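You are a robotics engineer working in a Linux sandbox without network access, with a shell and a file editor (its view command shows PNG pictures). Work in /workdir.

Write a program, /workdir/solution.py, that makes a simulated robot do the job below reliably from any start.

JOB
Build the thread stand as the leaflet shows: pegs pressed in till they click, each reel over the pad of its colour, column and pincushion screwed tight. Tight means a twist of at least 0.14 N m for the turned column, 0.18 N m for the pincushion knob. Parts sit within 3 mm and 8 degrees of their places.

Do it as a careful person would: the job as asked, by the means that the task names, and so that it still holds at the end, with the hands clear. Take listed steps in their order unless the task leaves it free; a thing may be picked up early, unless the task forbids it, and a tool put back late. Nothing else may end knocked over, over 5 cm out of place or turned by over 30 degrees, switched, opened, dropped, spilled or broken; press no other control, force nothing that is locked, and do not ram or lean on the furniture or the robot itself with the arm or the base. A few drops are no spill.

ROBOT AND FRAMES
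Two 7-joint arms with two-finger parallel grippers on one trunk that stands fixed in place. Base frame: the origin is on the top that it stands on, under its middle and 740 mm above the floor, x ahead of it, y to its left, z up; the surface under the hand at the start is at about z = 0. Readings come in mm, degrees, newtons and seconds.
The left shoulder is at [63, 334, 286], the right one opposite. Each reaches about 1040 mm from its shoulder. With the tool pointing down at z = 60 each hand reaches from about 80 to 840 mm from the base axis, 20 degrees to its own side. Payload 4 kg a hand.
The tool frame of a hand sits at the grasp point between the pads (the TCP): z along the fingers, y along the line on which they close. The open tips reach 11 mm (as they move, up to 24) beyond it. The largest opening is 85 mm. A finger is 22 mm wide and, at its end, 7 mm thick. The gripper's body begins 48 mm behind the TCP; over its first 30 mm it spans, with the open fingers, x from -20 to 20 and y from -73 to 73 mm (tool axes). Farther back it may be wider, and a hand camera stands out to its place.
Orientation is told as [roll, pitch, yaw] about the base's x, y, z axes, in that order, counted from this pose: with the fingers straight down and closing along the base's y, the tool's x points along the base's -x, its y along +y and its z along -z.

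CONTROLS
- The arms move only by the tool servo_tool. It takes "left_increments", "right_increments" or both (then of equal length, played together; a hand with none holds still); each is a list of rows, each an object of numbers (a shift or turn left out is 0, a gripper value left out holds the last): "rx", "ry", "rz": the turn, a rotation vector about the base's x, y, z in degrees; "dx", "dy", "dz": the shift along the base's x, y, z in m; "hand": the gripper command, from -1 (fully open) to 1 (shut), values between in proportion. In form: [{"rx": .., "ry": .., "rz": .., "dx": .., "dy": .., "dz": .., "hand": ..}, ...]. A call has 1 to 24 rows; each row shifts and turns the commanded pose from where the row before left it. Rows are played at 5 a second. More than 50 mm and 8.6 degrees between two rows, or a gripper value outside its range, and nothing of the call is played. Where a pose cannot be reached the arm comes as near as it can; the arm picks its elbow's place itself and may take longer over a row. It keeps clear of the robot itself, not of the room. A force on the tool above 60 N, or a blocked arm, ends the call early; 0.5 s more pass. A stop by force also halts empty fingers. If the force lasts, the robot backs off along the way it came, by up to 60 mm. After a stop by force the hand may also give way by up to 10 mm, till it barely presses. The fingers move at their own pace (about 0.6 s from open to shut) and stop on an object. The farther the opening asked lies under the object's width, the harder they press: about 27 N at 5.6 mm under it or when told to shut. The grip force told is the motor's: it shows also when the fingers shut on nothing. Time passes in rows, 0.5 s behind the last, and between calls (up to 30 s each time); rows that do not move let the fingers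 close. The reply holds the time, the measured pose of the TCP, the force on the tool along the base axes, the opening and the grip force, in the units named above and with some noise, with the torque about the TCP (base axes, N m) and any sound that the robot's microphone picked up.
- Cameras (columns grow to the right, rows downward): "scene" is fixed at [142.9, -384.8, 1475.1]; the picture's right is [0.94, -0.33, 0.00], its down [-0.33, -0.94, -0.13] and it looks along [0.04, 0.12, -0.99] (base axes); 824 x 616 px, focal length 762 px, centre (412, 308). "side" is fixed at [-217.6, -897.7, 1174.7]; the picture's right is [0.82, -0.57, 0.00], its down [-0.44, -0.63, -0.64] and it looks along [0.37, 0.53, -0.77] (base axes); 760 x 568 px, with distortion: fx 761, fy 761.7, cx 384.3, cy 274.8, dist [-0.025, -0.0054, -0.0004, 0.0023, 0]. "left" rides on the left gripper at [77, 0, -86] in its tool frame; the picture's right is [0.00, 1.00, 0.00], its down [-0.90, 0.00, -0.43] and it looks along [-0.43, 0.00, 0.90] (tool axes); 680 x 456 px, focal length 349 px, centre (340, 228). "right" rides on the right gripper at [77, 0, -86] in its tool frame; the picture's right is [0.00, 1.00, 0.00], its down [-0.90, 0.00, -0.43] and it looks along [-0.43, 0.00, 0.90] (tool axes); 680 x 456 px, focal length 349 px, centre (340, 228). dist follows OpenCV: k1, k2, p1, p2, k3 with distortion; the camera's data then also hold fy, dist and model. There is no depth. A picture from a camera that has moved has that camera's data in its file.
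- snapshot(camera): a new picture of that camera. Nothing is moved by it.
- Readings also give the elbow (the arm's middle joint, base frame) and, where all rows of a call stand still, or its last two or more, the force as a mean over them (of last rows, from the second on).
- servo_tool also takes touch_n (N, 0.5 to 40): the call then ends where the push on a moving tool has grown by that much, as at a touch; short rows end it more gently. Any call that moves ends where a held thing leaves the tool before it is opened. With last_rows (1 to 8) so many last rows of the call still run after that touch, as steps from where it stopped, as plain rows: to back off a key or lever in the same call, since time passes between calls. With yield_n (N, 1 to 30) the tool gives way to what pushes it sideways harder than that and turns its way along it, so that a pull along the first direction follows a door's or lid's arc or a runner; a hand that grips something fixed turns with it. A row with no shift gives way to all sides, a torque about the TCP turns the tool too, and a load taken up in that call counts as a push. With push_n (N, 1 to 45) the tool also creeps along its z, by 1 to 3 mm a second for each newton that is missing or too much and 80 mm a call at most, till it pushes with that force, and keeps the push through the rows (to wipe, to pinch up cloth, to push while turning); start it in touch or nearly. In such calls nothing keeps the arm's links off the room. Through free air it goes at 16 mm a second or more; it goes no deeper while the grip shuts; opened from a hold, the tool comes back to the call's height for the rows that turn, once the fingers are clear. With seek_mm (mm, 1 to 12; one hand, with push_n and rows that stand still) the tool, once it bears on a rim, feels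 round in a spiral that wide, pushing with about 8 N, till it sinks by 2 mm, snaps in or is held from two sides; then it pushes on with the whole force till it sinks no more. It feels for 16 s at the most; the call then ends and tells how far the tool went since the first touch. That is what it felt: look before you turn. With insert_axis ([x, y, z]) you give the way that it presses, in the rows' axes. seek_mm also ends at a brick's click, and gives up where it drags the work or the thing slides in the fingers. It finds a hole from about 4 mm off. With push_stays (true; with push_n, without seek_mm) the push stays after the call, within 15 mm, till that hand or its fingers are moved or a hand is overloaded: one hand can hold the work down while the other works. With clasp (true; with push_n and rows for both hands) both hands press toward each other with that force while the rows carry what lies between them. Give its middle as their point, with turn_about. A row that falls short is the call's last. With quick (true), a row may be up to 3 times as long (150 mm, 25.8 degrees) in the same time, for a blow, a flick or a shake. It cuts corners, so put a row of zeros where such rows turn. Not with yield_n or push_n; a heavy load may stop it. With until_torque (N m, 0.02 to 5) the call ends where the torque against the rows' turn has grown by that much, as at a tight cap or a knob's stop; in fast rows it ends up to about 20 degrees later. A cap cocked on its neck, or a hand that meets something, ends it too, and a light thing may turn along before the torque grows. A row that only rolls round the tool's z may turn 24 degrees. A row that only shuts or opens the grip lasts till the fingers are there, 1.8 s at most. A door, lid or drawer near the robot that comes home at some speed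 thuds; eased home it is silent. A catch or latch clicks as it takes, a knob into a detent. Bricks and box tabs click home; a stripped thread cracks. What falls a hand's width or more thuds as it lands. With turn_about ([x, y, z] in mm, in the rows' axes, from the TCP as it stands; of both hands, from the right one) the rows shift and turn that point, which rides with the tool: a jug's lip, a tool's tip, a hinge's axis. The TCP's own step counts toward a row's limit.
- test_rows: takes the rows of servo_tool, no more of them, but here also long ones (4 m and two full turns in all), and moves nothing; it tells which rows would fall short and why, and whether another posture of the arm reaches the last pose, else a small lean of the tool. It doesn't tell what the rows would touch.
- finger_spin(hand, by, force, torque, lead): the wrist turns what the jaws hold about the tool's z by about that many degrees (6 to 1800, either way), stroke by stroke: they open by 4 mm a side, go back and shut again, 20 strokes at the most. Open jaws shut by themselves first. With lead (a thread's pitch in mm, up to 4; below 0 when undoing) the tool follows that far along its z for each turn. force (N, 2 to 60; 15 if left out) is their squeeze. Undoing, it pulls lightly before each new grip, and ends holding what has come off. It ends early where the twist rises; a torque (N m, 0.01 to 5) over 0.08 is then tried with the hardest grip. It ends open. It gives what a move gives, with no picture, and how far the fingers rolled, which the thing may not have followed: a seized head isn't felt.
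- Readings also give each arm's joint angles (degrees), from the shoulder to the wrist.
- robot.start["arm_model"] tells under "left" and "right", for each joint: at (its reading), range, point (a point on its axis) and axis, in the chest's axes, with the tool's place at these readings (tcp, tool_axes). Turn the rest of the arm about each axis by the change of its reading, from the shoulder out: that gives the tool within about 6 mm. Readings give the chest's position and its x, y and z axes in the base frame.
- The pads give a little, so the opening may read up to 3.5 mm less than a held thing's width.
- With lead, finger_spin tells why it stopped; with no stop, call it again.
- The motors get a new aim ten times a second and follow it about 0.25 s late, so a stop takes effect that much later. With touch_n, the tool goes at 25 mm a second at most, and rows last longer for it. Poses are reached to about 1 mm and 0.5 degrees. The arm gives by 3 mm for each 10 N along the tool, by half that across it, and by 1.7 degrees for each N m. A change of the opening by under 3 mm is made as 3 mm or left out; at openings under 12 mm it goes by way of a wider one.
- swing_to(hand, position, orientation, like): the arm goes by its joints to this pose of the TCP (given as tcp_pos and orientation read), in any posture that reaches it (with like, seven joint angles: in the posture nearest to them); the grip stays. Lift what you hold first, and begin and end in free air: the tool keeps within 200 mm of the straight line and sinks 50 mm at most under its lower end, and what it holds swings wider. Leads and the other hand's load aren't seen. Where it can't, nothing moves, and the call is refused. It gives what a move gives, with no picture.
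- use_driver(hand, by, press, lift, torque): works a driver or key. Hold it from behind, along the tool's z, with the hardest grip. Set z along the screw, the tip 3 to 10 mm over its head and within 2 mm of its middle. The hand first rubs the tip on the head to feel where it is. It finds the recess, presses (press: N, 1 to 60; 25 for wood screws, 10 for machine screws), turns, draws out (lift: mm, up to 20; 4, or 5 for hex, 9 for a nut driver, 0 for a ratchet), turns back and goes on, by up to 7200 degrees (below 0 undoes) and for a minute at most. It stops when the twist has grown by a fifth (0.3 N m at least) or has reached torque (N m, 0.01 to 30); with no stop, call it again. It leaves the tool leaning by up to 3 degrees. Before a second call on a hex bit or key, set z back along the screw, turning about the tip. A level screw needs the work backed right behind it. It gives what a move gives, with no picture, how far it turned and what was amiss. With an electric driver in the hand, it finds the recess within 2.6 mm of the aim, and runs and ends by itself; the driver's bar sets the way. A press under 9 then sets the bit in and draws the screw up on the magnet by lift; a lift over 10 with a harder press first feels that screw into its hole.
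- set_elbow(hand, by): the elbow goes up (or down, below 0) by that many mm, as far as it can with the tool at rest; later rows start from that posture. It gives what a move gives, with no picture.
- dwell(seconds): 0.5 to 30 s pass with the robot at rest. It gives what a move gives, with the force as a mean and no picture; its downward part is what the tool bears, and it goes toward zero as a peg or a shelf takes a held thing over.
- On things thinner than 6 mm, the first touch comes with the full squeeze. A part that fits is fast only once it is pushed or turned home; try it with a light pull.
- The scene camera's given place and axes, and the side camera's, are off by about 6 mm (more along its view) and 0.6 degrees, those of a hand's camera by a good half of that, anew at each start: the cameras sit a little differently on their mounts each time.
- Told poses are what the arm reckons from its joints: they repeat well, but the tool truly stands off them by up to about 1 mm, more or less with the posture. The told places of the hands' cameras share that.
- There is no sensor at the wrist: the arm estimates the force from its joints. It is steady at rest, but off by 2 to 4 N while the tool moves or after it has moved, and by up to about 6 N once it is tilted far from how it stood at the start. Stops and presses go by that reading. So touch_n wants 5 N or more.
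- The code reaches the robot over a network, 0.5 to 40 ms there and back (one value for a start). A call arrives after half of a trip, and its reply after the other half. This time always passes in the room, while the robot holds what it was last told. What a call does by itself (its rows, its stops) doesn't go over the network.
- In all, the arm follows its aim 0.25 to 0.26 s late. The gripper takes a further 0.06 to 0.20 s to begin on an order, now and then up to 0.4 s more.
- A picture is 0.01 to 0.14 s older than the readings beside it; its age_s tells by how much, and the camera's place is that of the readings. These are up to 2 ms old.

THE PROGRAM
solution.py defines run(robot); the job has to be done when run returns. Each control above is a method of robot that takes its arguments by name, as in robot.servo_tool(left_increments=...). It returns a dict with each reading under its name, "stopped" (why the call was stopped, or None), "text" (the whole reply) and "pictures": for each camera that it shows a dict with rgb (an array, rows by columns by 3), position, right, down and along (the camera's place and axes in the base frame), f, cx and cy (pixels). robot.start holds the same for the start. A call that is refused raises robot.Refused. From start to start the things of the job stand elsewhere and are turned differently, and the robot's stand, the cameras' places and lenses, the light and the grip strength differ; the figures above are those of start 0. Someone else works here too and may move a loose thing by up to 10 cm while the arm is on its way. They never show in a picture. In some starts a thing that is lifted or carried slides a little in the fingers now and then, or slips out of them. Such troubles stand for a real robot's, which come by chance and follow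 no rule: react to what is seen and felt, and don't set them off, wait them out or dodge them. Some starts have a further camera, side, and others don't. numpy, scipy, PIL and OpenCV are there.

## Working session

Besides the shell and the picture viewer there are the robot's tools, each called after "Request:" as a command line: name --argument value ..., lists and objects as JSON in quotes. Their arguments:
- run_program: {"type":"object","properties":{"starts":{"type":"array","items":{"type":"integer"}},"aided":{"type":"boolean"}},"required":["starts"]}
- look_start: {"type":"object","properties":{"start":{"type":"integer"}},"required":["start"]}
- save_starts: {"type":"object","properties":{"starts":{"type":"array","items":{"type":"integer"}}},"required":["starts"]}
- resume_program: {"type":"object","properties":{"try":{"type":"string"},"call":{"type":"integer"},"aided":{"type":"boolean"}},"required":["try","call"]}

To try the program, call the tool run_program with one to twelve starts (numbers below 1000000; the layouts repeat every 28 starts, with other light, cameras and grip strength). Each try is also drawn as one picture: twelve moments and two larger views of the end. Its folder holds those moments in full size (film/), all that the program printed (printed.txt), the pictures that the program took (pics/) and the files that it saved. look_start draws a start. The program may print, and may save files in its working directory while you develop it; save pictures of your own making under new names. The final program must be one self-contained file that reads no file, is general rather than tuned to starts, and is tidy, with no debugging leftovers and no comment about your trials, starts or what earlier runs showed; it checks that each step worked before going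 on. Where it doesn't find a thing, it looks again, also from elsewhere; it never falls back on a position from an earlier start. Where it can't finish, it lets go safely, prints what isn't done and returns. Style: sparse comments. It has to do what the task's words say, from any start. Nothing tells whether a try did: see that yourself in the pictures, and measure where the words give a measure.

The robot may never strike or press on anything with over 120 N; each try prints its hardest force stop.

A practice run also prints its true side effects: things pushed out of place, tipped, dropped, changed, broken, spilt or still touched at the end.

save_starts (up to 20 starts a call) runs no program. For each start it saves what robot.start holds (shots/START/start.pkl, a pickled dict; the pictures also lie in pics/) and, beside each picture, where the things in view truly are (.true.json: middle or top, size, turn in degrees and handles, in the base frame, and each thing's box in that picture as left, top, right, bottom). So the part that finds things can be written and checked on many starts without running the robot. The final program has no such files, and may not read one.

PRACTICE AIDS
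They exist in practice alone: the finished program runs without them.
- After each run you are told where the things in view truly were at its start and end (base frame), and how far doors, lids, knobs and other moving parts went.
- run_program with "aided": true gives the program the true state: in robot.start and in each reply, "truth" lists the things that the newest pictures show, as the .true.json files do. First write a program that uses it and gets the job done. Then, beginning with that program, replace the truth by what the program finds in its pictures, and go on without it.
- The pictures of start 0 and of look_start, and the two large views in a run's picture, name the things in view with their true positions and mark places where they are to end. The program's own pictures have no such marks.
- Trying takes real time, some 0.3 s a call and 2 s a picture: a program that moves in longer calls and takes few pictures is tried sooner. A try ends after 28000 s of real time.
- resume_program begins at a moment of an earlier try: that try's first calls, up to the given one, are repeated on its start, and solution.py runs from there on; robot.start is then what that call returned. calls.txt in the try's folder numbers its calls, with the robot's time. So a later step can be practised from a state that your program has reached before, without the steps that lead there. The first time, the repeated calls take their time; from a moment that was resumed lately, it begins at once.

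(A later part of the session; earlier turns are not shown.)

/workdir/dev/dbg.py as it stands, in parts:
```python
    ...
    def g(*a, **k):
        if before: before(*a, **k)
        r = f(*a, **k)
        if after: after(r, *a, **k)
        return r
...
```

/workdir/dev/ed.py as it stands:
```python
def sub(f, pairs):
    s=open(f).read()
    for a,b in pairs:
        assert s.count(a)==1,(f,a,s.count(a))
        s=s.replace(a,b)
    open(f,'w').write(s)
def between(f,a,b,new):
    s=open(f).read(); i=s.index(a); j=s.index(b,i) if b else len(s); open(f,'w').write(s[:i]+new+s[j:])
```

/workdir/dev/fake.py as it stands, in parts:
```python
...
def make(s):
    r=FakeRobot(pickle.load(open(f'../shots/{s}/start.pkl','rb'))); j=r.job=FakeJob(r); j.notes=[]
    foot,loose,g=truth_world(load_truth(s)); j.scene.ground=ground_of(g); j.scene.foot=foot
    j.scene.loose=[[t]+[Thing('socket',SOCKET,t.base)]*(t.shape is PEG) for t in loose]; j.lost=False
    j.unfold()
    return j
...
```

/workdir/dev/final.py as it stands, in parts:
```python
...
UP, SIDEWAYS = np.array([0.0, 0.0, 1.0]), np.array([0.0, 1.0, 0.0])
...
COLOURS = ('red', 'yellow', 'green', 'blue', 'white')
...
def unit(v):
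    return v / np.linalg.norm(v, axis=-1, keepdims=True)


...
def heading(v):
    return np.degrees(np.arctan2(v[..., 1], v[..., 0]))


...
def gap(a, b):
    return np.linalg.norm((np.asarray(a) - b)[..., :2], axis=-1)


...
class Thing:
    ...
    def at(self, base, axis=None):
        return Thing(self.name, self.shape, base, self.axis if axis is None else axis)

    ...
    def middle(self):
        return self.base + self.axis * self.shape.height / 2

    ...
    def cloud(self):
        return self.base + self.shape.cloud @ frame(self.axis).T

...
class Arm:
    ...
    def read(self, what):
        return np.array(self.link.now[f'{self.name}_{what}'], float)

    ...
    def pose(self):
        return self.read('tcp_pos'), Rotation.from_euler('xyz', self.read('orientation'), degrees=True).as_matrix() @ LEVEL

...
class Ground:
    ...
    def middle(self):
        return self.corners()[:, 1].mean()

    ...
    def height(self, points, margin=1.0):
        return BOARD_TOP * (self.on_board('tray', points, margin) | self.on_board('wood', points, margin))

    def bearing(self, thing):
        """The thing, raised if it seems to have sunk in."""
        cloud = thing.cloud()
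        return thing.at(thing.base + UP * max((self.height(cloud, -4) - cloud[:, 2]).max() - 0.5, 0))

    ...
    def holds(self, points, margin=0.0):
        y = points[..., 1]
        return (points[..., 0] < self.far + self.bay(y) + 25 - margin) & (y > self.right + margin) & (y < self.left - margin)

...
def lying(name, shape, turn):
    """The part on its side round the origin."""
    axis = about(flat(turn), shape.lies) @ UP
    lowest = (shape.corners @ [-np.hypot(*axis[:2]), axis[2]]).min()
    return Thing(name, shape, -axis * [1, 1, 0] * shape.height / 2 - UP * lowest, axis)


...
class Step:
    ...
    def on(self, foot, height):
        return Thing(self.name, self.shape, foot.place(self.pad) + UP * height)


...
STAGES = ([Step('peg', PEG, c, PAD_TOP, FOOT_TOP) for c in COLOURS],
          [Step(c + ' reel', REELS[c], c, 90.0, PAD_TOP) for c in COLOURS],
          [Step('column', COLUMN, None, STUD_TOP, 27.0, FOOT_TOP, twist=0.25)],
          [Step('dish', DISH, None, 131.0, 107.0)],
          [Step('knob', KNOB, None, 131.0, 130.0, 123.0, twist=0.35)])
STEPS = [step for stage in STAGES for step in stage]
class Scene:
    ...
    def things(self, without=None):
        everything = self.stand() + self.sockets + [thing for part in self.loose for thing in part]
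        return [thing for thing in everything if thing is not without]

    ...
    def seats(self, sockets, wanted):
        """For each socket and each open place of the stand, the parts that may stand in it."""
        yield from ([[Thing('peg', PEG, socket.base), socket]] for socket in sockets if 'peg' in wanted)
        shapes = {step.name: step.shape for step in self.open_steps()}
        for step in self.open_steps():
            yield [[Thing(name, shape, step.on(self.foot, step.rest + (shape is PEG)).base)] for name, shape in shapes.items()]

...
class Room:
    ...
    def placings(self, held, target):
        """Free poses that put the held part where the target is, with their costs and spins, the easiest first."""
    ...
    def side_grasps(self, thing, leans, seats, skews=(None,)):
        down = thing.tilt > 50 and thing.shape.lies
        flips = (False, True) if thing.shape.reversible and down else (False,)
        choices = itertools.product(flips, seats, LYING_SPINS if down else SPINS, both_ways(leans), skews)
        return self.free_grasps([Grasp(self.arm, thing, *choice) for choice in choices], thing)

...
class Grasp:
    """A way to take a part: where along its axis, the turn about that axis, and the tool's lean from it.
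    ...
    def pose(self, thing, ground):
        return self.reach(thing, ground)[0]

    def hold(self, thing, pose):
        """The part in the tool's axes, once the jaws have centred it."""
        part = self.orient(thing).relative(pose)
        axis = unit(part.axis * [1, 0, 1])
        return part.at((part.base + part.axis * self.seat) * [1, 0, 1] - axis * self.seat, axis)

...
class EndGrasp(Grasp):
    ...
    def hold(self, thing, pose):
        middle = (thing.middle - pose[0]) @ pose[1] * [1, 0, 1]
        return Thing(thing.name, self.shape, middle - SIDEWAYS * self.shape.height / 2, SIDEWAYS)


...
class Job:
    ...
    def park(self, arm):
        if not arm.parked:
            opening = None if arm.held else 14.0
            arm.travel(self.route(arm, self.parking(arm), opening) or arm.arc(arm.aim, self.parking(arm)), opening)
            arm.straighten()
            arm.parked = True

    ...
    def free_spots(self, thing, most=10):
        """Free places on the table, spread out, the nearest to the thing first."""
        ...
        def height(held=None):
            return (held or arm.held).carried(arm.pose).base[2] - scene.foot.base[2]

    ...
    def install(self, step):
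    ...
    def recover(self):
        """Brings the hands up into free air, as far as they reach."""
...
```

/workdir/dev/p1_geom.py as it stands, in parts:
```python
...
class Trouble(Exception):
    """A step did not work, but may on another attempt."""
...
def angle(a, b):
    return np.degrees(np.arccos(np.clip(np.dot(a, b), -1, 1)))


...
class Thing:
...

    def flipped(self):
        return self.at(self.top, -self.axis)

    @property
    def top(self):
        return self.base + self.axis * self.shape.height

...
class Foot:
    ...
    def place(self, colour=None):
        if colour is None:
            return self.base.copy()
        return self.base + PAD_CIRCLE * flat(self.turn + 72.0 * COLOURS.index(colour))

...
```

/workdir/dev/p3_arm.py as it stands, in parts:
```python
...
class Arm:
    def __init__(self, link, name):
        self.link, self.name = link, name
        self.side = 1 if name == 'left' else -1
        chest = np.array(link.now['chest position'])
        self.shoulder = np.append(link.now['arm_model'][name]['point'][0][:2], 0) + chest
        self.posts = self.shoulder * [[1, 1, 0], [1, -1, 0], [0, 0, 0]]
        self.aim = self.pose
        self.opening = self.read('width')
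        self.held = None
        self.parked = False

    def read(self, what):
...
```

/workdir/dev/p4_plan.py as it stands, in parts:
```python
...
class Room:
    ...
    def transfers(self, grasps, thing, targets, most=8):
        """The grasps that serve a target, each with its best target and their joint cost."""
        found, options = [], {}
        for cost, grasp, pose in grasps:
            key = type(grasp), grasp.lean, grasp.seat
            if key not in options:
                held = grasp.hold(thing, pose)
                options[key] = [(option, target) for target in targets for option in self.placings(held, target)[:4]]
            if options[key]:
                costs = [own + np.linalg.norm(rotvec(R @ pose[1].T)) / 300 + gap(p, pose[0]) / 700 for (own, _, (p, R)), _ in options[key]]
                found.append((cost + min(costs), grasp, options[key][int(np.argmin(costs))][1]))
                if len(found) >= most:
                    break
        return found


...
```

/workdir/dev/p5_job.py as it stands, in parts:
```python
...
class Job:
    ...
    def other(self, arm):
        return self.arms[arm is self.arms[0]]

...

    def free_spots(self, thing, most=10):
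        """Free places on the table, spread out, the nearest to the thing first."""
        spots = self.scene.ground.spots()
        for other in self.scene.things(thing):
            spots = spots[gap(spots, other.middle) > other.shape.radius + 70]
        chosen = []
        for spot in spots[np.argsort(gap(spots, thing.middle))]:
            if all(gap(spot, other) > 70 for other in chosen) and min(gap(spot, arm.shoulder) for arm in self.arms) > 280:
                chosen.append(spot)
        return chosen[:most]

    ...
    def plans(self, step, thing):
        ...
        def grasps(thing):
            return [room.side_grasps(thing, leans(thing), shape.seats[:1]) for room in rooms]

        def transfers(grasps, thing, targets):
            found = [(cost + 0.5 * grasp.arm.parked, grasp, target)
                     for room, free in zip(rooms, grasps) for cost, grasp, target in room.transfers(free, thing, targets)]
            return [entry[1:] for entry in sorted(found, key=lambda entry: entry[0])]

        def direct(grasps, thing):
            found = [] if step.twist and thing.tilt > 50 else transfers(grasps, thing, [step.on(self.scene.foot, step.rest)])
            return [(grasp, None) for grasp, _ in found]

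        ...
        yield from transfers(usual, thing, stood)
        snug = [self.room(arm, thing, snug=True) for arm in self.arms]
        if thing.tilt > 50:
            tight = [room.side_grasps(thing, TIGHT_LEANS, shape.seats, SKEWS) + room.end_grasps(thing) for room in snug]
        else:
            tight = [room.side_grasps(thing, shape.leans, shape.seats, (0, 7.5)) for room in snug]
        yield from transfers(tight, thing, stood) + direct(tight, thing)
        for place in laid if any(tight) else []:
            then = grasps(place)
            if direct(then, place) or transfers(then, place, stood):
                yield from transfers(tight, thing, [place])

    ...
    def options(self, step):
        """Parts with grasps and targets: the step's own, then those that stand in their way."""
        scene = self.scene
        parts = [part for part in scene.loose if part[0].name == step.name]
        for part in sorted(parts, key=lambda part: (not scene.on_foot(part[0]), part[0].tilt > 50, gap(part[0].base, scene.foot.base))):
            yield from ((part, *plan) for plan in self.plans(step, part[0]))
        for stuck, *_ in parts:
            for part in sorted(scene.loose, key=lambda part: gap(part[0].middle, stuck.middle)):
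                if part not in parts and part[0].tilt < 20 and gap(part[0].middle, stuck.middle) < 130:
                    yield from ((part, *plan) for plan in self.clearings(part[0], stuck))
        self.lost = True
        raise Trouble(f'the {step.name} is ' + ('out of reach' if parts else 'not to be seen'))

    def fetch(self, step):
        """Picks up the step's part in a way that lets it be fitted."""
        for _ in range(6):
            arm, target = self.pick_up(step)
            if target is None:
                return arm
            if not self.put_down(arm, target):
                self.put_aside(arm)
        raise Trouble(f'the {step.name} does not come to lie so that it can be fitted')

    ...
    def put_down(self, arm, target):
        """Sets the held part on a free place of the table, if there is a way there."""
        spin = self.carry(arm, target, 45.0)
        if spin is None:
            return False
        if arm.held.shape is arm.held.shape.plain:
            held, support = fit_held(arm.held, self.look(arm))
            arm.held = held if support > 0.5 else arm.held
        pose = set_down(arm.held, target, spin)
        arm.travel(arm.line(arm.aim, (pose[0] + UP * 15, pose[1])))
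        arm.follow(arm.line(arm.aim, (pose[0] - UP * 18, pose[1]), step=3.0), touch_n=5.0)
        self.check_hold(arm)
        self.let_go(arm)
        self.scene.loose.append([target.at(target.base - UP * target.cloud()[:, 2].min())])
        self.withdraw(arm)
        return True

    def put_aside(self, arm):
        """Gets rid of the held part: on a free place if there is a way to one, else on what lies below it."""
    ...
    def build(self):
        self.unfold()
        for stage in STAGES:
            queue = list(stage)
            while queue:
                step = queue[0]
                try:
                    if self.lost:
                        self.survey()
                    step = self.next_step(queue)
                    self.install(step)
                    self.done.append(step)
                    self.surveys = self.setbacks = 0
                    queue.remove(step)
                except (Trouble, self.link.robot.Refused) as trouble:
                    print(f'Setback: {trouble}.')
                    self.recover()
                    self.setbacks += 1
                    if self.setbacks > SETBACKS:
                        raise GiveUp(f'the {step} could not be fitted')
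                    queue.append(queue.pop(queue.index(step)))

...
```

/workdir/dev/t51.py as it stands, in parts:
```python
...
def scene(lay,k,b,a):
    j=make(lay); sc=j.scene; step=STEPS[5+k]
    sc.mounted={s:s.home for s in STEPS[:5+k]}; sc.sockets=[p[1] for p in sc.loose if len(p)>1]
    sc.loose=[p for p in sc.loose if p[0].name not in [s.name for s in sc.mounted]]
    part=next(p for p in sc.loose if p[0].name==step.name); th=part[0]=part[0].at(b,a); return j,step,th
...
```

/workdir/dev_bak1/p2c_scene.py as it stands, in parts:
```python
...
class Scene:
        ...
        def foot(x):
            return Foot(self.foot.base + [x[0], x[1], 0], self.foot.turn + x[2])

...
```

```bash
cd /workdir/dev; wc -l fake.py drops.py g1.py g2.py g3.py lib.py inject.py; cat lib.py; cat fake.py; ls -t *.py | head -30
```

```text
   62 fake.py
   30 drops.py
   34 g1.py
   35 g2.py
   26 g3.py
   34 lib.py
   22 inject.py
  243 total
import time,sys,os
for f in ('p1_geom','p3_arm','p2a_view','p2b_find','p2c_scene','p4_plan','data','truthlib'):
    if os.path.exists(f+'.py'): exec(compile(open(f+'.py').read(),f+'.py','exec'))
np.set_printoptions(precision=2,suppress=True,linewidth=200)
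class _A:
    def __init__(s,y): s.shoulder=np.array([60.,y,286.])
BODIES=trunk([_A(330),_A(-330)])
def make_views(shots):
    eyes={'left':Eye(),'right':Eye()}; out=[]
    for sh in shots:
        v=View(sh['cam'],eyes[sh['hand']],sh['pose'],sh['opening'],BODIES); v.tag=sh['tag']; v.name=sh['hand']; v.truth=sh['truth']; out.append(v)
    return eyes,out
def draw(view,things,others=(),zoom=3,pad=25,size=None):
    P=[]
    for t in things:
        p,_=t.contour(view.camera()[0],1.5); P.append(p[view.sees(p,[*things,*others])])
    uv=view.project(np.concatenate(P))
    if len(uv)<3: return None
    lo=np.maximum(uv.min(0)-pad,0).astype(int); hi=np.minimum(uv.max(0)+pad,view.size).astype(int)
    if size: zoom=size/(hi-lo).max()
    im=cv2.resize(view.picture['rgb'][lo[1]:hi[1],lo[0]:hi[0],::-1],None,fx=zoom,fy=zoom,interpolation=cv2.INTER_CUBIC)
    for q in (uv-lo+.5)*zoom-.5: cv2.circle(im,tuple((q*16).round().astype(int)),14,(255,0,255),-1,cv2.LINE_AA,4)
    return im
def sheet(ims,cols,name='../my/m1.png'):
    ims=[i for i in ims if i is not None]
    H=max(i.shape[0] for i in ims); W=max(i.shape[1] for i in ims)
    ims=[np.pad(i,((0,H-i.shape[0]),(0,W-i.shape[1]),(0,0))) for i in ims]
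    while len(ims)%cols: ims.append(np.zeros_like(ims[0]))
    cv2.imwrite(name,np.vstack([np.hstack(ims[i:i+cols]) for i in range(0,len(ims),cols)]))
def calibrated(s,shots):
    W=pickle.load(open('worlds.pkl','rb'))[s]
    eyes,views=make_views(shots)
    for h in eyes: eyes[h].trim=W['trim'][h].copy()
    return eyes,views
import time,sys,os,pickle
for f in ('p1_geom','p3_arm','p2a_view','p2b_find','p2c_scene','p4_plan','p5_job','truthlib'):
    exec(compile(open(f+'.py').read(),f+'.py','exec'))
np.set_printoptions(precision=1,suppress=True,linewidth=200)
def ground_of(g):
    G=Ground.__new__(Ground); G.right,G.left,G.far=g.right-10,g.left-20,g.far+3; G.bays=np.zeros(CELLS.shape[1])
    G.boards={n:Board([*b[:2],0],0.) for n,b in zip(('tray','wood'),g.b)}
    return G
class FakeRobot:
    class Refused(Exception): pass
    def __init__(s,start): s.start=start; s.job=None; s.t=0
    def put(s,arm,p,R,w=None):
        o={f'{arm.name}_tcp_pos':p,f'{arm.name}_orientation':Rotation.from_matrix(R@LEVEL).as_euler('xyz',degrees=True),f'{arm.name}_elbow':arm.posture(p,R)[1],f'{arm.name}_joint angles':arm.posture(p,R)[0],'text':'heard: snap torque asked for','stopped':None}
        if w is not None: o[f'{arm.name}_width']=w
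        return o
    def arm(s,k): return next(a for a in s.job.arms if a.name+'_increments' in k or k.get('hand')==a.name)
    def servo_tool(s,**k):
        a=s.arm(k); p,R=a.pose; w=None
        for r in k[a.name+'_increments']:
            p=p+1000*np.array([r['dx'],r['dy'],r['dz']]); R=Rotation.from_rotvec([r['rx'],r['ry'],r['rz']],degrees=True).as_matrix()@R
            if 'hand' in r: w=max((1-r['hand'])*42.5, s.job.want if r['hand']==1 else 0)
            s.t+=.2
        o=s.put(a,p,R,w)
        if k.get('touch_n')==5 and not a.held: return dict(o,stopped='touch',**{a.name+'_tcp_pos':p+UP*5})
        return o
    def test_rows(s,**k): return dict(text='')
    def swing_to(s,**k): return s.put(s.arm(k),np.array(k['position']),Rotation.from_euler('xyz',k['orientation'],degrees=True).as_matrix()@LEVEL)
    def finger_spin(s,**k): return dict(text='torque asked for')
    def set_elbow(s,**k): return dict(text='')
class FakeJob(Job):
    want=0; notes=[]
    def look(s,arm): return None
    def survey(s):
        s.lost=False; s.notes.append('SURVEY')
    def close_in(s,g,part): s.want=g.shape.width; s.notes.append('%s%s:%s%s%d'%(part[0].name[:3],'*'*int(part[0].tilt>50),'E'*(type(g) is EndGrasp),g.arm.name[0],g.lean))
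    def aim_at(s,*a): pass
    def check_seat(s,*a): pass
    def put_down(s,arm,t): r=Job.put_down(s,arm,t); s.notes+=['STAND' if t.tilt<50 else 'RELAY']*r; return r
    def regrip(s,arm,step): s.notes.append('regrip'); return Job.regrip(s,arm,step)
    def route(s,arm,pose,opening=None):
        r=Job.route(s,arm,pose,opening)
        if r is None: s.notes.append('NOROUTE-'+sys._getframe(1).f_code.co_name+'-'+sys._getframe(2).f_code.co_name); s.bad=(arm,arm.aim,pose,opening,arm.held)
        return r
fit_held=lambda held,*a:(held,1)
def make(s):
    r=FakeRobot(pickle.load(open(f'../shots/{s}/start.pkl','rb'))); j=r.job=FakeJob(r); j.notes=[]
    foot,loose,g=truth_world(load_truth(s)); j.scene.ground=ground_of(g); j.scene.foot=foot
    j.scene.loose=[[t]+[Thing('socket',SOCKET,t.base)]*(t.shape is PEG) for t in loose]; j.lost=False
    j.unfold()
    return j
if __name__=='__main__':
  for s in (map(int,sys.argv[1:]) if sys.argv[1:] else range(28)):
    j=make(s); t0=time.time()
    for arm in j.arms:
        n=0; base=j.scene.foot.base; outward=heading(base-arm.shoulder)
        for roll,height in ((0,230),(-75,170),(75,155)):
            n+=any(j.go(arm,upright(base+out*flat(outward)+UP*height,outward+roll),JAW_SPAN) for out in (10,45,80))
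        if n<3: j.notes.append(f'CAL{n}')
    j.unfold=lambda:None
    try: j.build(); j.finish()
    except GiveUp as e: j.notes.append('GIVEUP '+str(e))
    print(s,' '.join(j.notes),'%.0fs'%(time.time()-t0),flush=True)
final.py
x1.py
p2b_find.py
t62.py
t61.py
t60.py
t59.py
force.py
p5_job.py
t58.py
stage2.py
ends.py
t57.py
p4_plan.py
t56.py
t55.py
fake.py
p1_geom.py
p3_arm.py
probe3.py
stage.py
g2.py
g3.py
g1.py
probe2.py
probe1.py
t54.py
t53.py
t52.py
t51.py
```

```bash
cd /workdir/dev; sed -n 135,261p p3_arm.py; grep -l "plans(\|options(" t*.py g*.py e*.py
```

```text
        """The wrist's distance and heading from the shoulder, the TCP's height, the tool's two tilts and its roll."""
        p, R = pose
        w = p - WRIST * R[:, 2] - self.shoulder
        local = about(UP, -heading(w)) @ R
        tilt = align(-UP, local[:, 2])
        return np.array([np.hypot(*w[:2]), heading(w), p[2], *rotvec(tilt)[:2], heading((tilt.T @ local)[:, 0])])

    def from_polar(self, v):
        R = about(UP, v[1]) @ Rotation.from_rotvec([v[3], v[4], 0], degrees=True).as_matrix() @ about(UP, v[5]) @ DOWNWARD
        p = self.shoulder + v[0] * flat(v[1]) + WRIST * R[:, 2]
        return np.array([p[0], p[1], v[2]]), R

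    def arc(self, a, b):
        """Poses from a to b along which the wrist goes round the shoulder and no joint winds up."""
        def between(t):
            v = start + (end - start) * t
            half = np.radians(np.clip(end[1] - start[1], -140, 140)) / 2
            v[0] = max(v[0] * np.cos(half) / np.cos((2 * t - 1) * half), min(v[0], 280))
            return self.from_polar(v)

        start, end = self.polar(a), self.polar(b)
        fine = [between(t) for t in np.linspace(0, 1, 13)]
        steps = [max(np.linalg.norm(q[0] - p[0]) / 42, np.linalg.norm(rotvec(q[1] @ p[1].T)) / 7.5, 1e-6) for p, q in zip(fine, fine[1:])]
        count = np.cumsum([0] + steps)
        marks = np.linspace(0, count[-1], int(np.ceil(count[-1])) + 1)[1:]
        return [between(t) for t in np.interp(marks, count, np.linspace(0, 1, 13))]

    @staticmethod
    def line(a, b, step=45.0, turn=8.0):
        shift, spin = b[0] - a[0], rotvec(b[1] @ a[1].T)
        n = int(np.ceil(max(np.linalg.norm(shift) / step, np.linalg.norm(spin) / turn, 1e-6)))
        return [(a[0] + shift * k / n, Rotation.from_rotvec(spin * k / n, degrees=True).as_matrix() @ a[1]) for k in range(1, n + 1)]

    def rows(self, poses):
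        return [dict(zip(('dx', 'dy', 'dz', 'rx', 'ry', 'rz'), map(float, [*(b[0] - a[0]) / 1000, *rotvec(b[1] @ a[1].T)])))
                for a, b in zip([self.aim] + poses, poses)]

    def can_follow(self, poses):
        keys = [poses[i] for i in np.unique(np.linspace(0, len(poses) - 1, 24).round().astype(int))]
        try:
            return 'fall short' not in self.link.call('test_rows', **{self.name + '_increments': self.rows(keys)})['text']
        except self.link.robot.Refused:
            return False

    def follow(self, poses, opening=None, **options):
        """Plays the poses; returns why it stopped early, or None."""
        self.parked = False
        poses = [pose for a, b in zip([self.aim] + poses, poses) for pose in self.line(a, b, 49.0, 8.4)]
        for i in range(0, len(poses), 24):
            rows = self.rows(poses[i:i + 24])
            if opening is not None:
                self.opening = opening
                rows[0]['hand'] = float(np.clip(1 - 2 * opening / JAW_SPAN, -1, 1))
            stopped = self.link.call('servo_tool', **{self.name + '_increments': rows}, **options)['stopped']
            self.aim = self.pose if stopped or 'push_n' in options else poses[i:i + 24][-1]
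            if stopped:
                return stopped
        return None

    def travel(self, poses, opening=None):
        """Goes through free air and comes to rest; on a long way it halts now and then to keep the elbow up."""
        if len(poses) > 24:
            for i in range(0, len(poses), 8):
                self.travel(poses[i:i + 8], opening)
                if np.linalg.norm(self.read('elbow') - self.posture(*self.aim)[1]) > 80:
                    self.link.call('set_elbow', hand=self.name, by=200)
            return
        stopped = self.follow(poses + poses[-1:], opening)
        if stopped:
            raise Stopped(f'the {self.name} arm {stopped.split(";")[0]}')
        miss = np.linalg.norm(self.pose[0] - poses[-1][0])
        if miss > 2.5 or np.linalg.norm(rotvec(self.pose[1] @ poses[-1][1].T)) > 1.5:
            self.aim = self.pose
            if miss > 25 or self.follow(self.line(self.aim, poses[-1]) + poses[-1:]) or np.linalg.norm(self.pose[0] - poses[-1][0]) > 4:
                self.aim = self.pose
                raise Trouble(f'the {self.name} arm fell short')

    def shifted(self, by):
        return self.aim[0] + by, self.aim[1]

    def settle(self, pose, point, within=0.3):
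        """Trims the aim until a point fixed in the tool is measured to lie where it would at the pose."""
        for _ in range(3):
            p, R = self.pose
            miss = pose[0] + pose[1] @ point - p - R @ point
            if np.linalg.norm(miss * [1, 1, 0.4]) < within:
                return
            self.follow([self.shifted(np.clip(miss, -6, 6))])

    def jaws(self, opening):
        self.follow([self.aim], opening)
        for _ in range(2):
            if abs(self.read('width') - opening) < 2.5 or (opening == 0 and self.read('grasp_force') > 12):
                break
            self.follow([self.aim] * 2)
        return float(self.read('width'))

    @staticmethod
    def grips(shape, width):
        return shape.width - (6 if shape is KNOB else 4) < width < shape.width + 3

    def spin(self, **arguments):
        reply = self.link.call('finger_spin', hand=self.name, **arguments)
        self.aim, self.opening = self.pose, float(self.read('width'))
        return reply

    def swing(self, pose):
        """Takes the pose with the elbow up, whatever the posture was."""
        self.link.call('swing_to', hand=self.name, position=pose[0].tolist(), like=self.posture(*pose)[0].tolist(),
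                       orientation=Rotation.from_matrix(pose[1] @ LEVEL).as_euler('xyz', degrees=True).tolist())
        self.aim = pose if np.linalg.norm(self.pose[0] - pose[0]) < 2.5 else self.pose

    def unwind(self):
        """Rolls the hand back from the end of its range."""
        p, R = self.aim
        roll = self.read('joint angles')[6]
        if abs(roll) > 120:
            self.follow([(p, R @ about(UP, -self.side * roll * share)) for share in (0.35, 0.7, 0.7)])

    def straighten(self):
        """Brings the elbow back up, since it drifts as the arm moves."""
        drift = abs(self.read('joint angles') - self.posture(*self.aim)[0]).max()
        if drift > 30 and self.aim[0][2] > 215 and not self.held:
            with contextlib.suppress(self.link.robot.Refused):
                return self.swing(self.aim)
        if 30 < drift < 85:
            self.link.call('set_elbow', hand=self.name, by=200)
t0.py
t2.py
t27.py
t40.py
t46.py
t51.py
t61.py
t_plan.py
e6.py
```

```bash
cd /workdir/dev; cat g1.py; echo ------; cat g2.py; echo ------; cat g3.py; echo -----; cat truthlib.py; cat f4.out | tail -20
```

```text
exec(open('fake.py').read().split("if __name__")[0])
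data=pickle.load(open('../runs/029_start214/guard.pkl','rb'))
def dist(post,w,phi,roll,lean,z,r):
    R=about(UP,phi)@about(SIDEWAYS,lean)@about(UP,roll)@DOWNWARD; p=flat(phi)*r+UP*z
    d=box_distance((post-p)@R,hand_boxes(w)).min(0); return d.min(),d.argmin()
for rad,z0 in ((46,37),(46,33),(46,41)):
    post=tube([0,0,z0],[0,0,330],rad,4.); out=[]
    for k,w,roll,lean,row in data:
        if k=='post':
            for z,r in zip((12,20,26,32,40,70),row):
                if r and r>45: out.append((round(w),roll,lean,z,*dist(post,w,-60,roll,lean,z,r)))
    out=np.array(out); print(rad,z0)
    for b in np.unique(out[:,5]):
        o=out[out[:,5]==b]; print('  box',b,len(o),np.percentile(o[:,4],[0,10,50,90,100]))
    if z0==37:
        for w in np.unique(out[:,0]):
            for roll in (0,30,90):
                o=out[(out[:,0]==w)&(out[:,1]==roll)&(out[:,2]>25)]; print('   ',w,roll,o[:,4].round().astype(int))
for rad,z0,z1 in ((40,37,85),(44,30,60),(42,25,50)):
    post=tube([0,0,z0],[0,0,z1],rad,3.); print('mast',rad,z0,z1)
    for k,w,phi,lean,row in data:
        if k=='mast' and phi==0: print('   ',round(w),lean,[round(dist(post,w,0,0,lean,z,r)[0]) for z,r in zip((12,20,26,32,40,70),row) if r and r>45])
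import json
from PIL import Image,ImageDraw
im=Image.new('RGB',(1360,912))
for i,n in enumerate(['284_right','296_right','304_left','306_left']):
    pic=Image.open(f'../runs/027_start214/pics/{n}.png').convert('RGB'); c=json.load(open(f'../runs/027_start214/pics/{n}.json')); d=ImageDraw.Draw(pic)
    for cen,rad,zs in (([60,330],46,(0,37,100)),([60,-330],46,(0,37,100)),([0,0],46,(0,37))):
        for z in zs:
            P=np.array([*cen,z])+flat(np.arange(0,360,6.))*rad-c['position']; a=P@c['along']
            for u,v,k in zip(P@c['right']/a*c['f']+c['cx'],P@c['down']/a*c['f']+c['cy'],a):
                if k>0: d.point((u,v),'red'); d.point((u+1,v),'red')
    im.paste(pic,((i%2)*680,(i//2)*456))
im.save('../my/posts.png')
------
exec(open('fake.py').read().split("if __name__")[0])
import multiprocessing as mp
def setup(a):
    s,seed,kind,which=a; rng=np.random.default_rng(seed)
    NEAR=[(1,34),(2,-17),(3,14),(4,-7),(6,-25),(9,-44),(11,-53),(15,5),(16,21),(16,66),(18,-79),(18,41),(19,-40),(23,65),(24,106),(25,-5),(27,-9)]
    mid,spread=0,115
    if which==0: (s,mid),spread=NEAR[seed%17],25
    j=make(s); sc=j.scene; post=np.array([[60,330,0],[60,-330,0],[0,0,0]][which],float)
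    name={'stand':'blue reel','lie':'blue reel','peg':'peg','column':'column','knob':'knob'}[kind]
    step=next(x for x in STEPS if x.name==name)
    for x in STEPS:
        if STEPS.index(x)<STEPS.index(step) or (name=='blue reel' and x.name=='white reel'):
            sc.mounted[x]=x.home; p=next(p for p in sc.loose if p[0].name==x.name); sc.loose.remove(p); sc.sockets+=p[1:]
    part=next(p for p in sc.loose if p[0].name==name); sc.loose.remove(part); sc.sockets+=part[1:]
    sc.loose=[p for p in sc.loose if p[0].name!=name]
    for _ in range(200):
        phi=mid+rng.uniform(-spread,spread); turn=rng.uniform(0,360); g=rng.choice([0,0,3,8,16,30])
        t=Thing(name,step.shape,np.zeros(3)) if kind=='stand' else lying(name,step.shape,turn)
        r=next(r for r in np.arange(160,40,-.5) if gap(t.cloud()+flat(phi)*r,[0,0,0]).min()<46.6+g)
        t=t.at(t.base+post+flat(phi)*r)
        if all(gap(t.middle,o.middle)>o.shape.radius+45 for o in sc.things()) and t.middle[0]>0 and sc.ground.holds(t.middle,30) and not sc.ground.height(t.cloud(),1).any(): break
    sc.loose.append([t]); t0=time.time()
    for arm in j.arms: j.park(arm)
    return j,step,t,phi,r,g
def case(a):
    s,seed,kind,which=a; j,step,t,phi,r,g=setup(a); t0=time.time()
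    try: j.fetch(step); ok=True
    except Trouble as e: ok=False
    return ok,kind,which,s,seed,'phi %.0f r %.0f gap %d rel %.0f'%(phi,r,g,abs(wrap(2*(heading(t.axis)-phi)))/2),' '.join(j.notes),'%.0fs'%(time.time()-t0)
if __name__=='__main__':
    n=int(sys.argv[1]); jobs=[(k%28,k,kind.split(':')[0],int(kind.split(':')[1])) for kind in sys.argv[2:] for k in range(n)]
    with mp.Pool(os.cpu_count()) as P: res=P.map(case,jobs,1)
    for r in res:
        if not r[0] or os.environ.get('V'): print(*r)
    print(collections.Counter((r[1],r[2],r[0]) for r in res))
------
exec(open('g2.py').read().split("if __name__=='__main__':\n    n=")[0])
def parts(room,pose,opening,closing_to):
    p,R=pose; boxes=hand_boxes(opening,closing_to); out={}
    corners = p + box_corners([boxes[0] * [1, 0, 1] - boxes[1] * [0, 1, 0], boxes[1]]) @ R.T
    rest = corners[1:].reshape(-1, 3)
    out['ground']=(rest[:, 2] - room.ground.height(rest, 30)).min() - 2; out['wall']=room.inside(corners,room.limits)
    for n,cloud, margin in (('thing',room.things, np.array([2.5, 3, 4, 5, 6, 8, 7, 8])), ('robot',room.robot, 10)):
        local=(cloud-p)@R; local=local[(abs(local[:, :2]) < 140).all(1) & (local[:, 2] < 60)]
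        if len(local):
            d=(box_distance(local,boxes)-margin).min(0); out[n+str(d.argmin())]=d.min()
    k=min(out,key=out.get); return k,round(out[k],1)
for spec in sys.argv[1:]:
    kind,s=spec.split(':'); s=int(s); j,step,t,phi,r,g=setup((s%28,s,kind,0)); print('==',spec,round(phi),r,t.middle,'left wall',j.scene.ground.left,'axis',round(heading(t.axis)))
    for arm in j.arms:
        room=j.room(arm,t,snug=True); rows=[]
        if t.tilt>50:
            gs=[Grasp(arm,t,*c) for c in itertools.product((0,1),t.shape.seats,LYING_SPINS,[s*l for s in(1,-1) for l in TIGHT_LEANS],SKEWS)]
            gs+=[EndGrasp(arm,t,*c) for c in itertools.product((False, True), (0, -6, 6, -9, 9), both_ways((0,15,30,37,41,45,60)), (0,-12,12))]
        else: gs=[Grasp(arm,t,*c) for c in itertools.product((0,),t.shape.seats,SPINS,[s*l for s in(1,-1) for l in (20,30,37,41,45,60)],(0,7.5))]
        for gr in gs:
            pose,holds=gr.reach(t,j.scene.ground)
            if holds and pose[1][2,2]<-.4:
                k,d=parts(room,pose,gr.gape,gr.shape.width)
                if d>-6: rows.append((d,k,type(gr).__name__[0],gr.seat,gr.spin,gr.lean,gr.skew,np.isfinite(arm.strain(*pose)),arm.posture(*pose)[0].round().astype(int).tolist(),round(room.shaft(pose,arm.way(pose),65,gr.gape,gr.shape.width),1)))
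        rows.sort(key=lambda x:-x[0]); print(' ',arm.name,len(rows))
        for x in rows[:3]+[x for x in rows[3:] if x[7]][:2]: print('    ',*x)
-----
import json
def load_truth(s):
    th={}
    for k in (s%28,s%28+28):
      for c in ['scene','right','left','side']:
        try: d=json.load(open(f'/workdir/shots/{k}/pics/000_{c}.true.json'))
        except Exception: continue
        for t in d['things']:
            key=(t['name'],round(t['centre'][1]/10) if 'peg' in t['name'] else 0)
            if k==s or key not in th: th[key]=t
    return list(th.values())
def truth_thing(t, hint=None):
    n=t['name']
    if 'peg' in n: name,shape='peg',PEG
    elif 'cotton reel' in n: c=n.split()[0]; name,shape=c+' reel',REELS[c]
    elif 'column' in n: name,shape='column',COLUMN
    elif 'dish' in n: name,shape='dish',DISH
    elif 'knob' in n: name,shape='knob',KNOB
    else: return None
    c=np.array(t['centre'],float); tilt=t['tilt']
    if tilt>50: axis=flat(t['yaw']+90.)
    elif tilt>3 and hint is not None: axis=UP*np.cos(np.radians(tilt))+hint(c)*np.sin(np.radians(tilt))
    else: axis=UP; c[2]=t['foot_top_z'][0]+shape.height/2
    return Thing(name,shape,c-axis*shape.height/2,axis)
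def truth_foot(t):
    return Foot([t['centre'][0],t['centre'][1],0],t['yaw']-90.)
class TruthGround:
    def __init__(s,bx,by):
        s.b=[(bx,by),(bx,by+530)]; s.far=bx+130; s.right=by-370; s.left=by+930
    def height(s,p):
        return np.max([8.*((abs(p[...,0]-x)<133)&(abs(p[...,1]-y)<138)) for x,y in s.b],0)
    def hint(s,c):
        x,y=min(s.b,key=lambda b:abs(b[1]-c[1])); d=c[:2]-[x,y]; i=int(np.argmax(abs(d)-[130,135])); v=np.zeros(3); v[i]=np.sign(d[i]); return v
    def spots(s):
        g=np.mgrid[120:s.far-50:25,s.right+100:s.left-100:25,0:1].reshape(3,-1).T.astype(float)
        return g[np.all([(abs(g[:,0]-x)>165)|(abs(g[:,1]-y)>170) for x,y in s.b],0)]
def truth_world(T):
    col=[t for t in T if 'column' in t['name']][0]['centre']
    ground=TruthGround(col[0]+30,col[1]-100)
    foot=truth_foot([t for t in T if 'foot' in t['name']][0])
    loose=[x for x in (truth_thing(t,ground.hint) for t in T if 'peg' not in t['name']) if x]
    loose+=[Thing('peg',PEG,[col[0]-75,col[1]-50*i,8]) for i in range(5)]
    return foot,loose,ground
14 peg:l10 peg:l20 peg:r-20 peg:r-10 peg:r-20 red:l0 yel*:l60 STAND yel:r-10 gre:r0 blu:l0 whi:l-20 col:l10 regrip dis:r-8 kno:r0 18s
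15 peg:l0 peg:l0 peg:l0 peg:l10 peg:r-20 red:r0 yel:r0 gre:r0 blu:r0 whi:r0 col:l0 dis:l8 kno:l0 9s
16 peg:r0 peg:r0 peg:r0 peg:r-10 peg:r-10 red*:l-90 RELAY red*:l60 STAND red:l-10 yel:l-20 gre:l-20 blu:l-37 whi:l-30 col:r0 dis:r-15 kno:r0 20s
17 peg:l0 peg:l0 peg:l0 peg:l10 peg:r-20 red:r0 yel*:r60 STAND yel:l0 gre:l-10 blu:r0 whi:r0 col:l0 dis:r-8 kno:r0 17s
18 peg:l0 peg:l0 peg:l0 peg:l0 peg:l-20 red:l0 yel:r0 gre*:r-45 STAND gre:r0 blu:r-20 whi:l-45 col:l0 dis:l0 kno:l0 18s
19 peg:l0 peg:l0 peg:l0 peg:l10 peg:r-20 red:r0 yel:r0 gre:r0 blu:r0 whi:r0 col:l0 dis:r-8 kno:r0 8s
20 peg:l0 peg:l10 peg:r-20 peg:r-10 peg:r-10 red:r0 yel:r0 gre:r0 blu:r-10 whi:r0 col:r-10 regrip dis:r0 kno:r0 8s
21 peg:l0 peg:l10 peg:r-20 peg:r-10 peg:r-10 red:l0 yel:r-10 gre*:l60 STAND gre:l0 blu:l0 whi*:r-45 col:r-10 regrip dis:r0 kno:r0 13s
22 peg:l0 peg:l10 peg:r-20 peg:r-10 peg:r-10 red:r0 yel:r0 gre:r-10 blu*:r-45 whi:r0 col:r-10 regrip dis:r0 kno:r0 7s
23 peg:r0 peg:r0 peg:r0 peg:r-10 peg:r-10 red:r10 yel:l-20 gre:l-10 blu:l-30 whi:l-20 col:r0 dis:r-15 kno:r0 7s
24 peg:r0 peg:r0 peg:r0 peg:r0 peg:r-10 red:l-10 yel:l-20 gre:l-30 blu:l-37 whi:l-10 col:r0 dis:r-8 kno:r0 7s
25 peg:l0 peg:l0 peg:l0 peg:l10 peg:r-20 red:r0 yel:r-10 gre:r0 blu:r0 whi:r0 col:l0 dis:r-8 kno:r0 9s
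26 peg:l0 peg:l10 peg:r-20 peg:r-10 peg:r-10 red:r-10 yel:r0 gre:r0 blu:r-10 whi:r0 col:r-10 regrip dis:r-8 kno:r-10 regrip 9s
27 peg:l0 peg:l0 peg:l0 peg:l10 peg:r-20 red:r0 yel:r-20 gre*:r60 STAND gre:l-10 blu:r0 whi:r0 col:l0 dis:r-8 kno:r0 14s
```

```bash
cd /workdir/dev; cat > g4.py <<'E'
exec(open('fake.py').read().split("if __name__")[0])
import multiprocessing as mp, io, contextlib
def setup(kind,seed):
    rng=np.random.default_rng([seed,len(kind)]); s=seed%28
    j=make(s); sc=j.scene; g=sc.ground
    name={'lie':None,'stand':None,'peg':'peg','column':'column','knob':'knob','knobup':'knob','dish':'dish'}[kind] or COLOURS[rng.integers(5)]+' reel'
    step=[x for x in STEPS if x.name==name][rng.integers(5) if name=='peg' else 0]
    stage=next(st for st in STAGES if step in st)
    for x in STEPS:
        if x is not step and (STEPS.index(x)<STEPS.index(stage[0]) or (x in stage and rng.random()<0.75)):
            sc.mounted[x]=x.home; p=next(p for p in sc.loose if p[0].name==x.name); sc.loose.remove(p); sc.sockets+=p[1:]
    part=next(p for p in sc.loose if p[0].name==name); home=part[0].middle
    for p in [p for p in sc.loose if p[0].name==name]: sc.loose.remove(p); sc.sockets+=p[1:]
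    posts=j.arms[0].posts
    while True:
        t=Thing(name,step.shape,np.zeros(3)) if kind in('stand','dish','knobup') else lying(name,step.shape,rng.uniform(0,360))
        u=rng.random(); c=home+(sc.foot.base-home)*(u if rng.random()<.5 else 0)
        t=t.at(t.base+(c+rng.normal(size=3)*(90 if kind in('lie','peg','column','knob') else 60))*[1,1,0]); t=g.bearing(t); cl=t.cloud()
        if (all(np.linalg.norm(cl[::3,None]-o.cloud()[::3],axis=2).min()>8 and gap(t.middle,o.middle)>o.shape.radius for o in sc.things()) and t.middle[0]>0 and g.holds(cl,28).all() and min(gap(cl,p).min() for p in posts)>48): break
    sc.loose.append([t])
    for arm in j.arms: j.park(arm)
    return j,step,t
def case(a):
    kind,seed=a; j,step,t=setup(kind,seed); t0=time.time(); ok=False; j.notes=[]
    for n in range(3):
        try: j.install(step); ok=True; break
        except Trouble as e:
            j.notes.append('<%s>'%e); j.recover(); j.setbacks+=1
    return ok,kind,seed,step.pad,t.middle.round().astype(int).tolist(),round(float(heading(t.axis))),j.scene.foot.base[:2].tolist(),' '.join(k+('x%d'%n)*(n>1) for k,n in ((k,len(list(g))) for k,g in itertools.groupby(j.notes)))[:260],'%.0fs'%(time.time()-t0)
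if __name__=='__main__':
    if ':' in sys.argv[1] and not sys.argv[1][0].isdigit(): jobs=[(k.split(':')[0],int(k.split(':')[1])) for k in sys.argv[1:]]
    else: a,b=map(int,sys.argv[1].split(':')); jobs=[(kind,k) for kind in sys.argv[2:] for k in range(a,b)]
    res=[]
    with mp.Pool(os.cpu_count()) as P:
        for r in P.imap(case,jobs,1):
            res.append(r)
            if not r[0] or os.environ.get('V') or '<' in r[7] or 'NOROUTE' in r[7]: print(*r,flush=True)
    print(sorted(collections.Counter((r[1],r[0]) for r in res).items()))
E
(time timeout 560 python g4.py 0:112 lie) 2>&1 | cut -c1-300
```

```text
True lie 7 blue [151, -48, 16] -19 [275.0, -112.0] blu*:l-75 RELAY blu*:r60 NOROUTE-go-carryx2 STAND blu:l0 18s
True lie 11 red [236, -2, 16] -3 [267.0, -110.0] red*:r60 NOROUTE-go-carryx4 STAND red:l-10 13s
True lie 35 blue [116, 29, 16] 82 [275.0, -112.0] blu*:r60 NOROUTE-go-carryx2 STAND blu:l0 11s
True lie 100 blue [293, 108, 16] 175 [254.0, 206.0] blu*:l60 NOROUTE-go-carryx4 STAND blu:l-10 11s
[(('lie', True), 112)]

real	3m27.197s
user	6m44.650s
sys	0m0.467s
```

```bash
cd /workdir/dev; cat > g5.py <<'E'
exec(open('g4.py').read().split("if __name__=='__main__':\n    if")[0])
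def setup(kind,seed):
    j=make(14); sc=j.scene; step=next(x for x in STEPS if x.name=='yellow reel'); g=sc.ground; g.far,g.left,g.right=440,425,-840
    for x in STEPS[:10]:
        p=next(p for p in sc.loose if p[0].name==x.name); sc.loose.remove(p); sc.sockets+=p[1:]
        if x is not step: sc.mounted[x]=x.home
    t=Thing(step.name,step.shape,*[([230.1,321.8,16.],unit(np.array([-.82,.57,0]))),([345,348,16],[0,-1,0]),([345,273,16],[0,-1,0]),([345,325,0],UP)][seed]); sc.loose.append([t])
    for arm in j.arms: j.park(arm)
    return j,step,t
with mp.Pool(2) as P:
    for r in P.imap(case,[('x',k) for k in range(4)]): print(*r,flush=True)
E
(time timeout 560 python g5.py) 2>&1 | cut -c1-400
```

```text
False x 0 yellow [211, 335, 16] 145 [280.0, -217.0] yel*:l60 NOROUTE-go-carryx2 RELAY yel*:l60 NOROUTE-go-carryx2 RELAY yel*:l60 NOROUTE-go-carryx2 RELAY yel*:l60 NOROUTE-go-carryx2 RELAY yel*:l60 NOROUTE-go-carryx2 RELAY yel*:l60 NOROUTE-go-carryx2 RELAY <the yellow reel does not come to lie so that it can be  92s
False x 1 yellow [345, 325, 16] -90 [280.0, -217.0] yel*:l60 NOROUTE-go-carryx2 RELAY yel*:l60 NOROUTE-go-carryx2 RELAY yel*:l60 NOROUTE-go-carryx2 RELAY yel*:l60 NOROUTE-go-carryx2 RELAY yel*:l60 NOROUTE-go-carryx2 RELAY yel*:l60 NOROUTE-go-carryx2 RELAY <the yellow reel does not come to lie so that it can be  92s
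False x 2 yellow [345, 250, 16] -90 [280.0, -217.0] yel*:l60 NOROUTE-go-carryx2 RELAY yel*:l60 NOROUTE-go-carryx2 RELAY yel*:l60 NOROUTE-go-carryx2 RELAY yel*:l60 NOROUTE-go-carryx2 RELAY yel*:l60 NOROUTE-go-carryx2 RELAY yel*:l60 NOROUTE-go-carryx2 RELAY <the yellow reel does not come to lie so that it can be  89s
True x 3 yellow [345, 325, 23] 0 [280.0, -217.0] yel:l-10 1s

real	3m1.444s
user	4m27.190s
sys	0m5.540s
```

```bash
cd /workdir/dev; cat > g6.py <<'E'
exec(open('g5.py').read().split("with mp.Pool")[0])
j,step,t=setup('x',1); sc=j.scene
rooms=[j.room(a,t) for a in j.arms]
for room in rooms:
    gs=room.side_grasps(t,(30,45,60),t.shape.seats[:1]); print(room.arm.name,[(g.lean,g.flip,g.spin) for _,g,_ in gs])
print('spots',[s[:2].tolist() for s in j.free_spots(t,30)])
room=rooms[0]
for lean in (60,-60,45,-45):
    g=Grasp(j.arms[0],t,False,32,0.,lean,None); held=g.hold(t,g.pose(t,sc.ground))
    print('lean',lean,'direct',len(room.placings(held,step.on(sc.foot,step.rest))))
    for x in range(420,60,-50):
        print('  %3d'%x,' '.join('%2d'%len(room.placings(held,t.at([x,y,0],UP))) if sc.ground.height(np.array([x,y,0.]),25)==0 and gap([x,y,0],sc.foot.base)>110 else ' .' for y in range(350,-401,-50)))
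E
time python g6.py
```

```text
left [(60, False, 0.0), (-60, False, 180.0)]
right []
spots [[345.0, 325.0], [345.0, 250.0], [95.0, 50.0], [95.0, -25.0], [95.0, -625.0], [345.0, -675.0], [195.0, -675.0], [270.0, -700.0], [120.0, -700.0], [345.0, -750.0], [220.0, -750.0]]
lean 60 direct 0
  420  0  0  0  .  .  .  .  .  .  .  0  0  0  0  .  .
  370  0  0  0  .  .  .  .  .  .  .  1  .  .  0  .  .
  320  0  0  0  .  .  .  .  .  .  .  .  .  .  .  .  .
  270  0  0  0  .  .  .  .  .  .  .  .  .  .  .  .  .
  220  0  0  0  .  .  .  .  .  .  .  .  .  .  .  .  .
  170  0  0  0  .  .  .  .  .  .  .  2  2  1  0  .  .
  120  0  0  0  0  0  0  0  1  2  4  3  2  0  0  0  0
   70  0  0  0  0  0  0  0  0  0  4  4  4  0  0  0  0
lean -60 direct 0
  420  0  0  0  .  .  .  .  .  .  .  0  0  0  0  .  .
  370  0  0  0  .  .  .  .  .  .  .  0  .  .  0  .  .
  320  0  0  0  .  .  .  .  .  .  .  .  .  .  .  .  .
  270  0  0  0  .  .  .  .  .  .  .  .  .  .  .  .  .
  220  0  0  0  .  .  .  .  .  .  .  .  .  .  .  .  .
  170  0  0  0  .  .  .  .  .  .  .  0  0  0  0  .  .
  120  0  0  0  0  0  0  0  0  0  0  0  0  0  0  0  0
   70  0  0  0  0  0  0  0  0  0  0  0  0  0  0  0  0
lean 45 direct 0
  420  0  0  0  .  .  .  .  .  .  .  0  0  0  1  .  .
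  370  2  1  2  .  .  .  .  .  .  .  2  .  .  0  .  .
  320  0  0  0  .  .  .  .  .  .  .  .  .  .  .  .  .
  270  0  0  0  .  .  .  .  .  .  .  .  .  .  .  .  .
  220  0  0  0  .  .  .  .  .  .  .  .  .  .  .  .  .
  170  0  0  0  .  .  .  .  .  .  .  3  2  1  0  .  .
  120  0  0  0  0  0  0  0  3  5  9  5  3  1  0  0  0
   70  0  0  0  0  0  0  0  0  0  7 10  8  0  0  0  0
lean -45 direct 0
  420  1  2  2  .  .  .  .  .  .  .  0  0  0  0  .  .
  370  4  4  5  .  .  .  .  .  .  .  1  .  .  0  .  .
  320  4  5  6  .  .  .  .  .  .  .  .  .  .  .  .  .
  270  7  8 10  .  .  .  .  .  .  .  .  .  .  .  .  .
  220  7  8 10  .  .  .  .  .  .  .  .  .  .  .  .  .
  170  5  7  9  .  .  .  .  .  .  .  4  2  1  0  .  .
  120  0  0  6  9  9  7  6  7  6  8  5  3  1  0  0  0
   70  0  0  0  7  6  2  0  0  0  7  6  4  0  0  0  0
real	0m3.243s
user	0m3.272s
sys	0m0.148s
```

```bash
cd /workdir/dev; python - <<'E'
from ed import sub
sub('p1_geom.py',[("""    def flipped(self):
        return self.at(self.top, -self.axis)
""","""    def flipped(self):
        return self.at(self.top, -self.axis)

    def lies_like(self, other):
        return self.name == other.name and np.linalg.norm(self.base - other.base) < 12 and angle(self.axis, other.axis) < 6
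""")])
sub('p3_arm.py',[("""        self.held = None
        self.parked = False
""","""        self.held, self.parked = None, False
        self.dead_ends = []
""")])
sub('p4_plan.py',[("""        \"\"\"The grasps that serve a target, each with its best target and their joint cost.\"\"\"
""","""        \"\"\"The grasps that serve a target, each with its best target and their joint cost; none that led nowhere before.\"\"\"
"""),("""                options[key] = [(option, target) for target in targets for option in self.placings(held, target)[:4]]
""","""                barred = [place for hold, place in self.arm.dead_ends if hold.lies_like(held)]
                options[key] = [(option, target) for target in targets if not any(map(target.lies_like, barred))
                                for option in self.placings(held, target)[:4]]
""")])
sub('p5_job.py',[("""            if all(gap(spot, other) > 70 for other in chosen) and min(gap(spot, arm.shoulder) for arm in self.arms) > 280:
""","""            if all(gap(spot, other) > 70 for other in chosen) and (gap(spot, self.arms[0].posts) > (210, 210, 130)).all():
"""),("def free_spots(self, thing, most=10):","def free_spots(self, thing, most=12):"),
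("""            then = grasps(place)
            if direct(then, place) or transfers(then, place, stood):
""","""            settled = place.settled()
            then = grasps(settled)
            if direct(then, settled) or transfers(then, settled, stood):
"""),
("""        self.lost = True
        raise Trouble(f'the {step.name} is ' + (""","""        self.lost = True
        self.forget_dead_ends()
        raise Trouble(f'the {step.name} is ' + ("""),
("""    def fetch(self, step):
""","""    def forget_dead_ends(self):
        for arm in self.arms:
            arm.dead_ends.clear()

    def fetch(self, step):
"""),
("""                return arm
            if not self.put_down(arm, target):
""","""                return arm
            arm.dead_ends.append((arm.held, target))
            if not self.put_down(arm, target):
"""),
("""        self.scene.loose.append([target.at(target.base - UP * target.cloud()[:, 2].min())])
""","""        self.scene.loose.append([target.settled()])
"""),
("""        if spin is None:
            self.put_aside(arm)
            raise Trouble(f'there is no way""","""        if spin is None:
            arm.dead_ends.append((arm.held, step.on(scene.foot, step.rest)))
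            self.put_aside(arm)
            raise Trouble(f'there is no way"""),
("""                    self.surveys = self.setbacks = 0
""","""                    self.surveys = self.setbacks = 0
                    self.forget_dead_ends()
""")])
sub('p1_geom.py',[("""    def lies_like(self, other):
""","""    def settled(self):
        return self.at(self.base - UP * self.cloud()[:, 2].min())

    def lies_like(self, other):
""")])
E
(time timeout 560 python g5.py) 2>&1 | cut -c1-400
```

```text
True x 0 yellow [211, 335, 16] 145 [280.0, -217.0] yel*:l60 STAND yel:l0 7s
True x 1 yellow [345, 325, 16] -90 [280.0, -217.0] yel*:l60 STAND yel:l0 7s
True x 2 yellow [345, 250, 16] -90 [280.0, -217.0] yel*:l60 STAND yel:l0 7s
True x 3 yellow [345, 325, 23] 0 [280.0, -217.0] yel:l-10 1s

real	0m14.558s
user	0m21.696s
sys	0m0.541s
```

```bash
cd /workdir/dev; cp p5_job.py /tmp/p5.bak; sed -i 's/> (210, 210, 130)/> (280, 280, 0)/; s/most=12/most=10/' p5_job.py; (time timeout 500 python g5.py) 2>&1 | cut -c1-400; cp /tmp/p5.bak p5_job.py; nohup python g4.py 100:400 lie > h1.out 2>&1 &
```

```text
True x 0 yellow [211, 335, 16] 145 [280.0, -217.0] yel*:l60 NOROUTE-go-carryx2 RELAY yel*:r-41 STAND yel:r-20 15s
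True x 1 yellow [345, 325, 16] -90 [280.0, -217.0] yel*:l60 NOROUTE-go-carryx2 RELAY yel*:r-41 STAND yel:r-20 15s
True x 2 yellow [345, 250, 16] -90 [280.0, -217.0] yel*:l60 NOROUTE-go-carryx2 RELAY yel*:r60 STAND yel:r-20 12s
True x 3 yellow [345, 325, 23] 0 [280.0, -217.0] yel:l-10 1s

real	0m27.398s
user	0m42.423s
sys	0m0.878s
```

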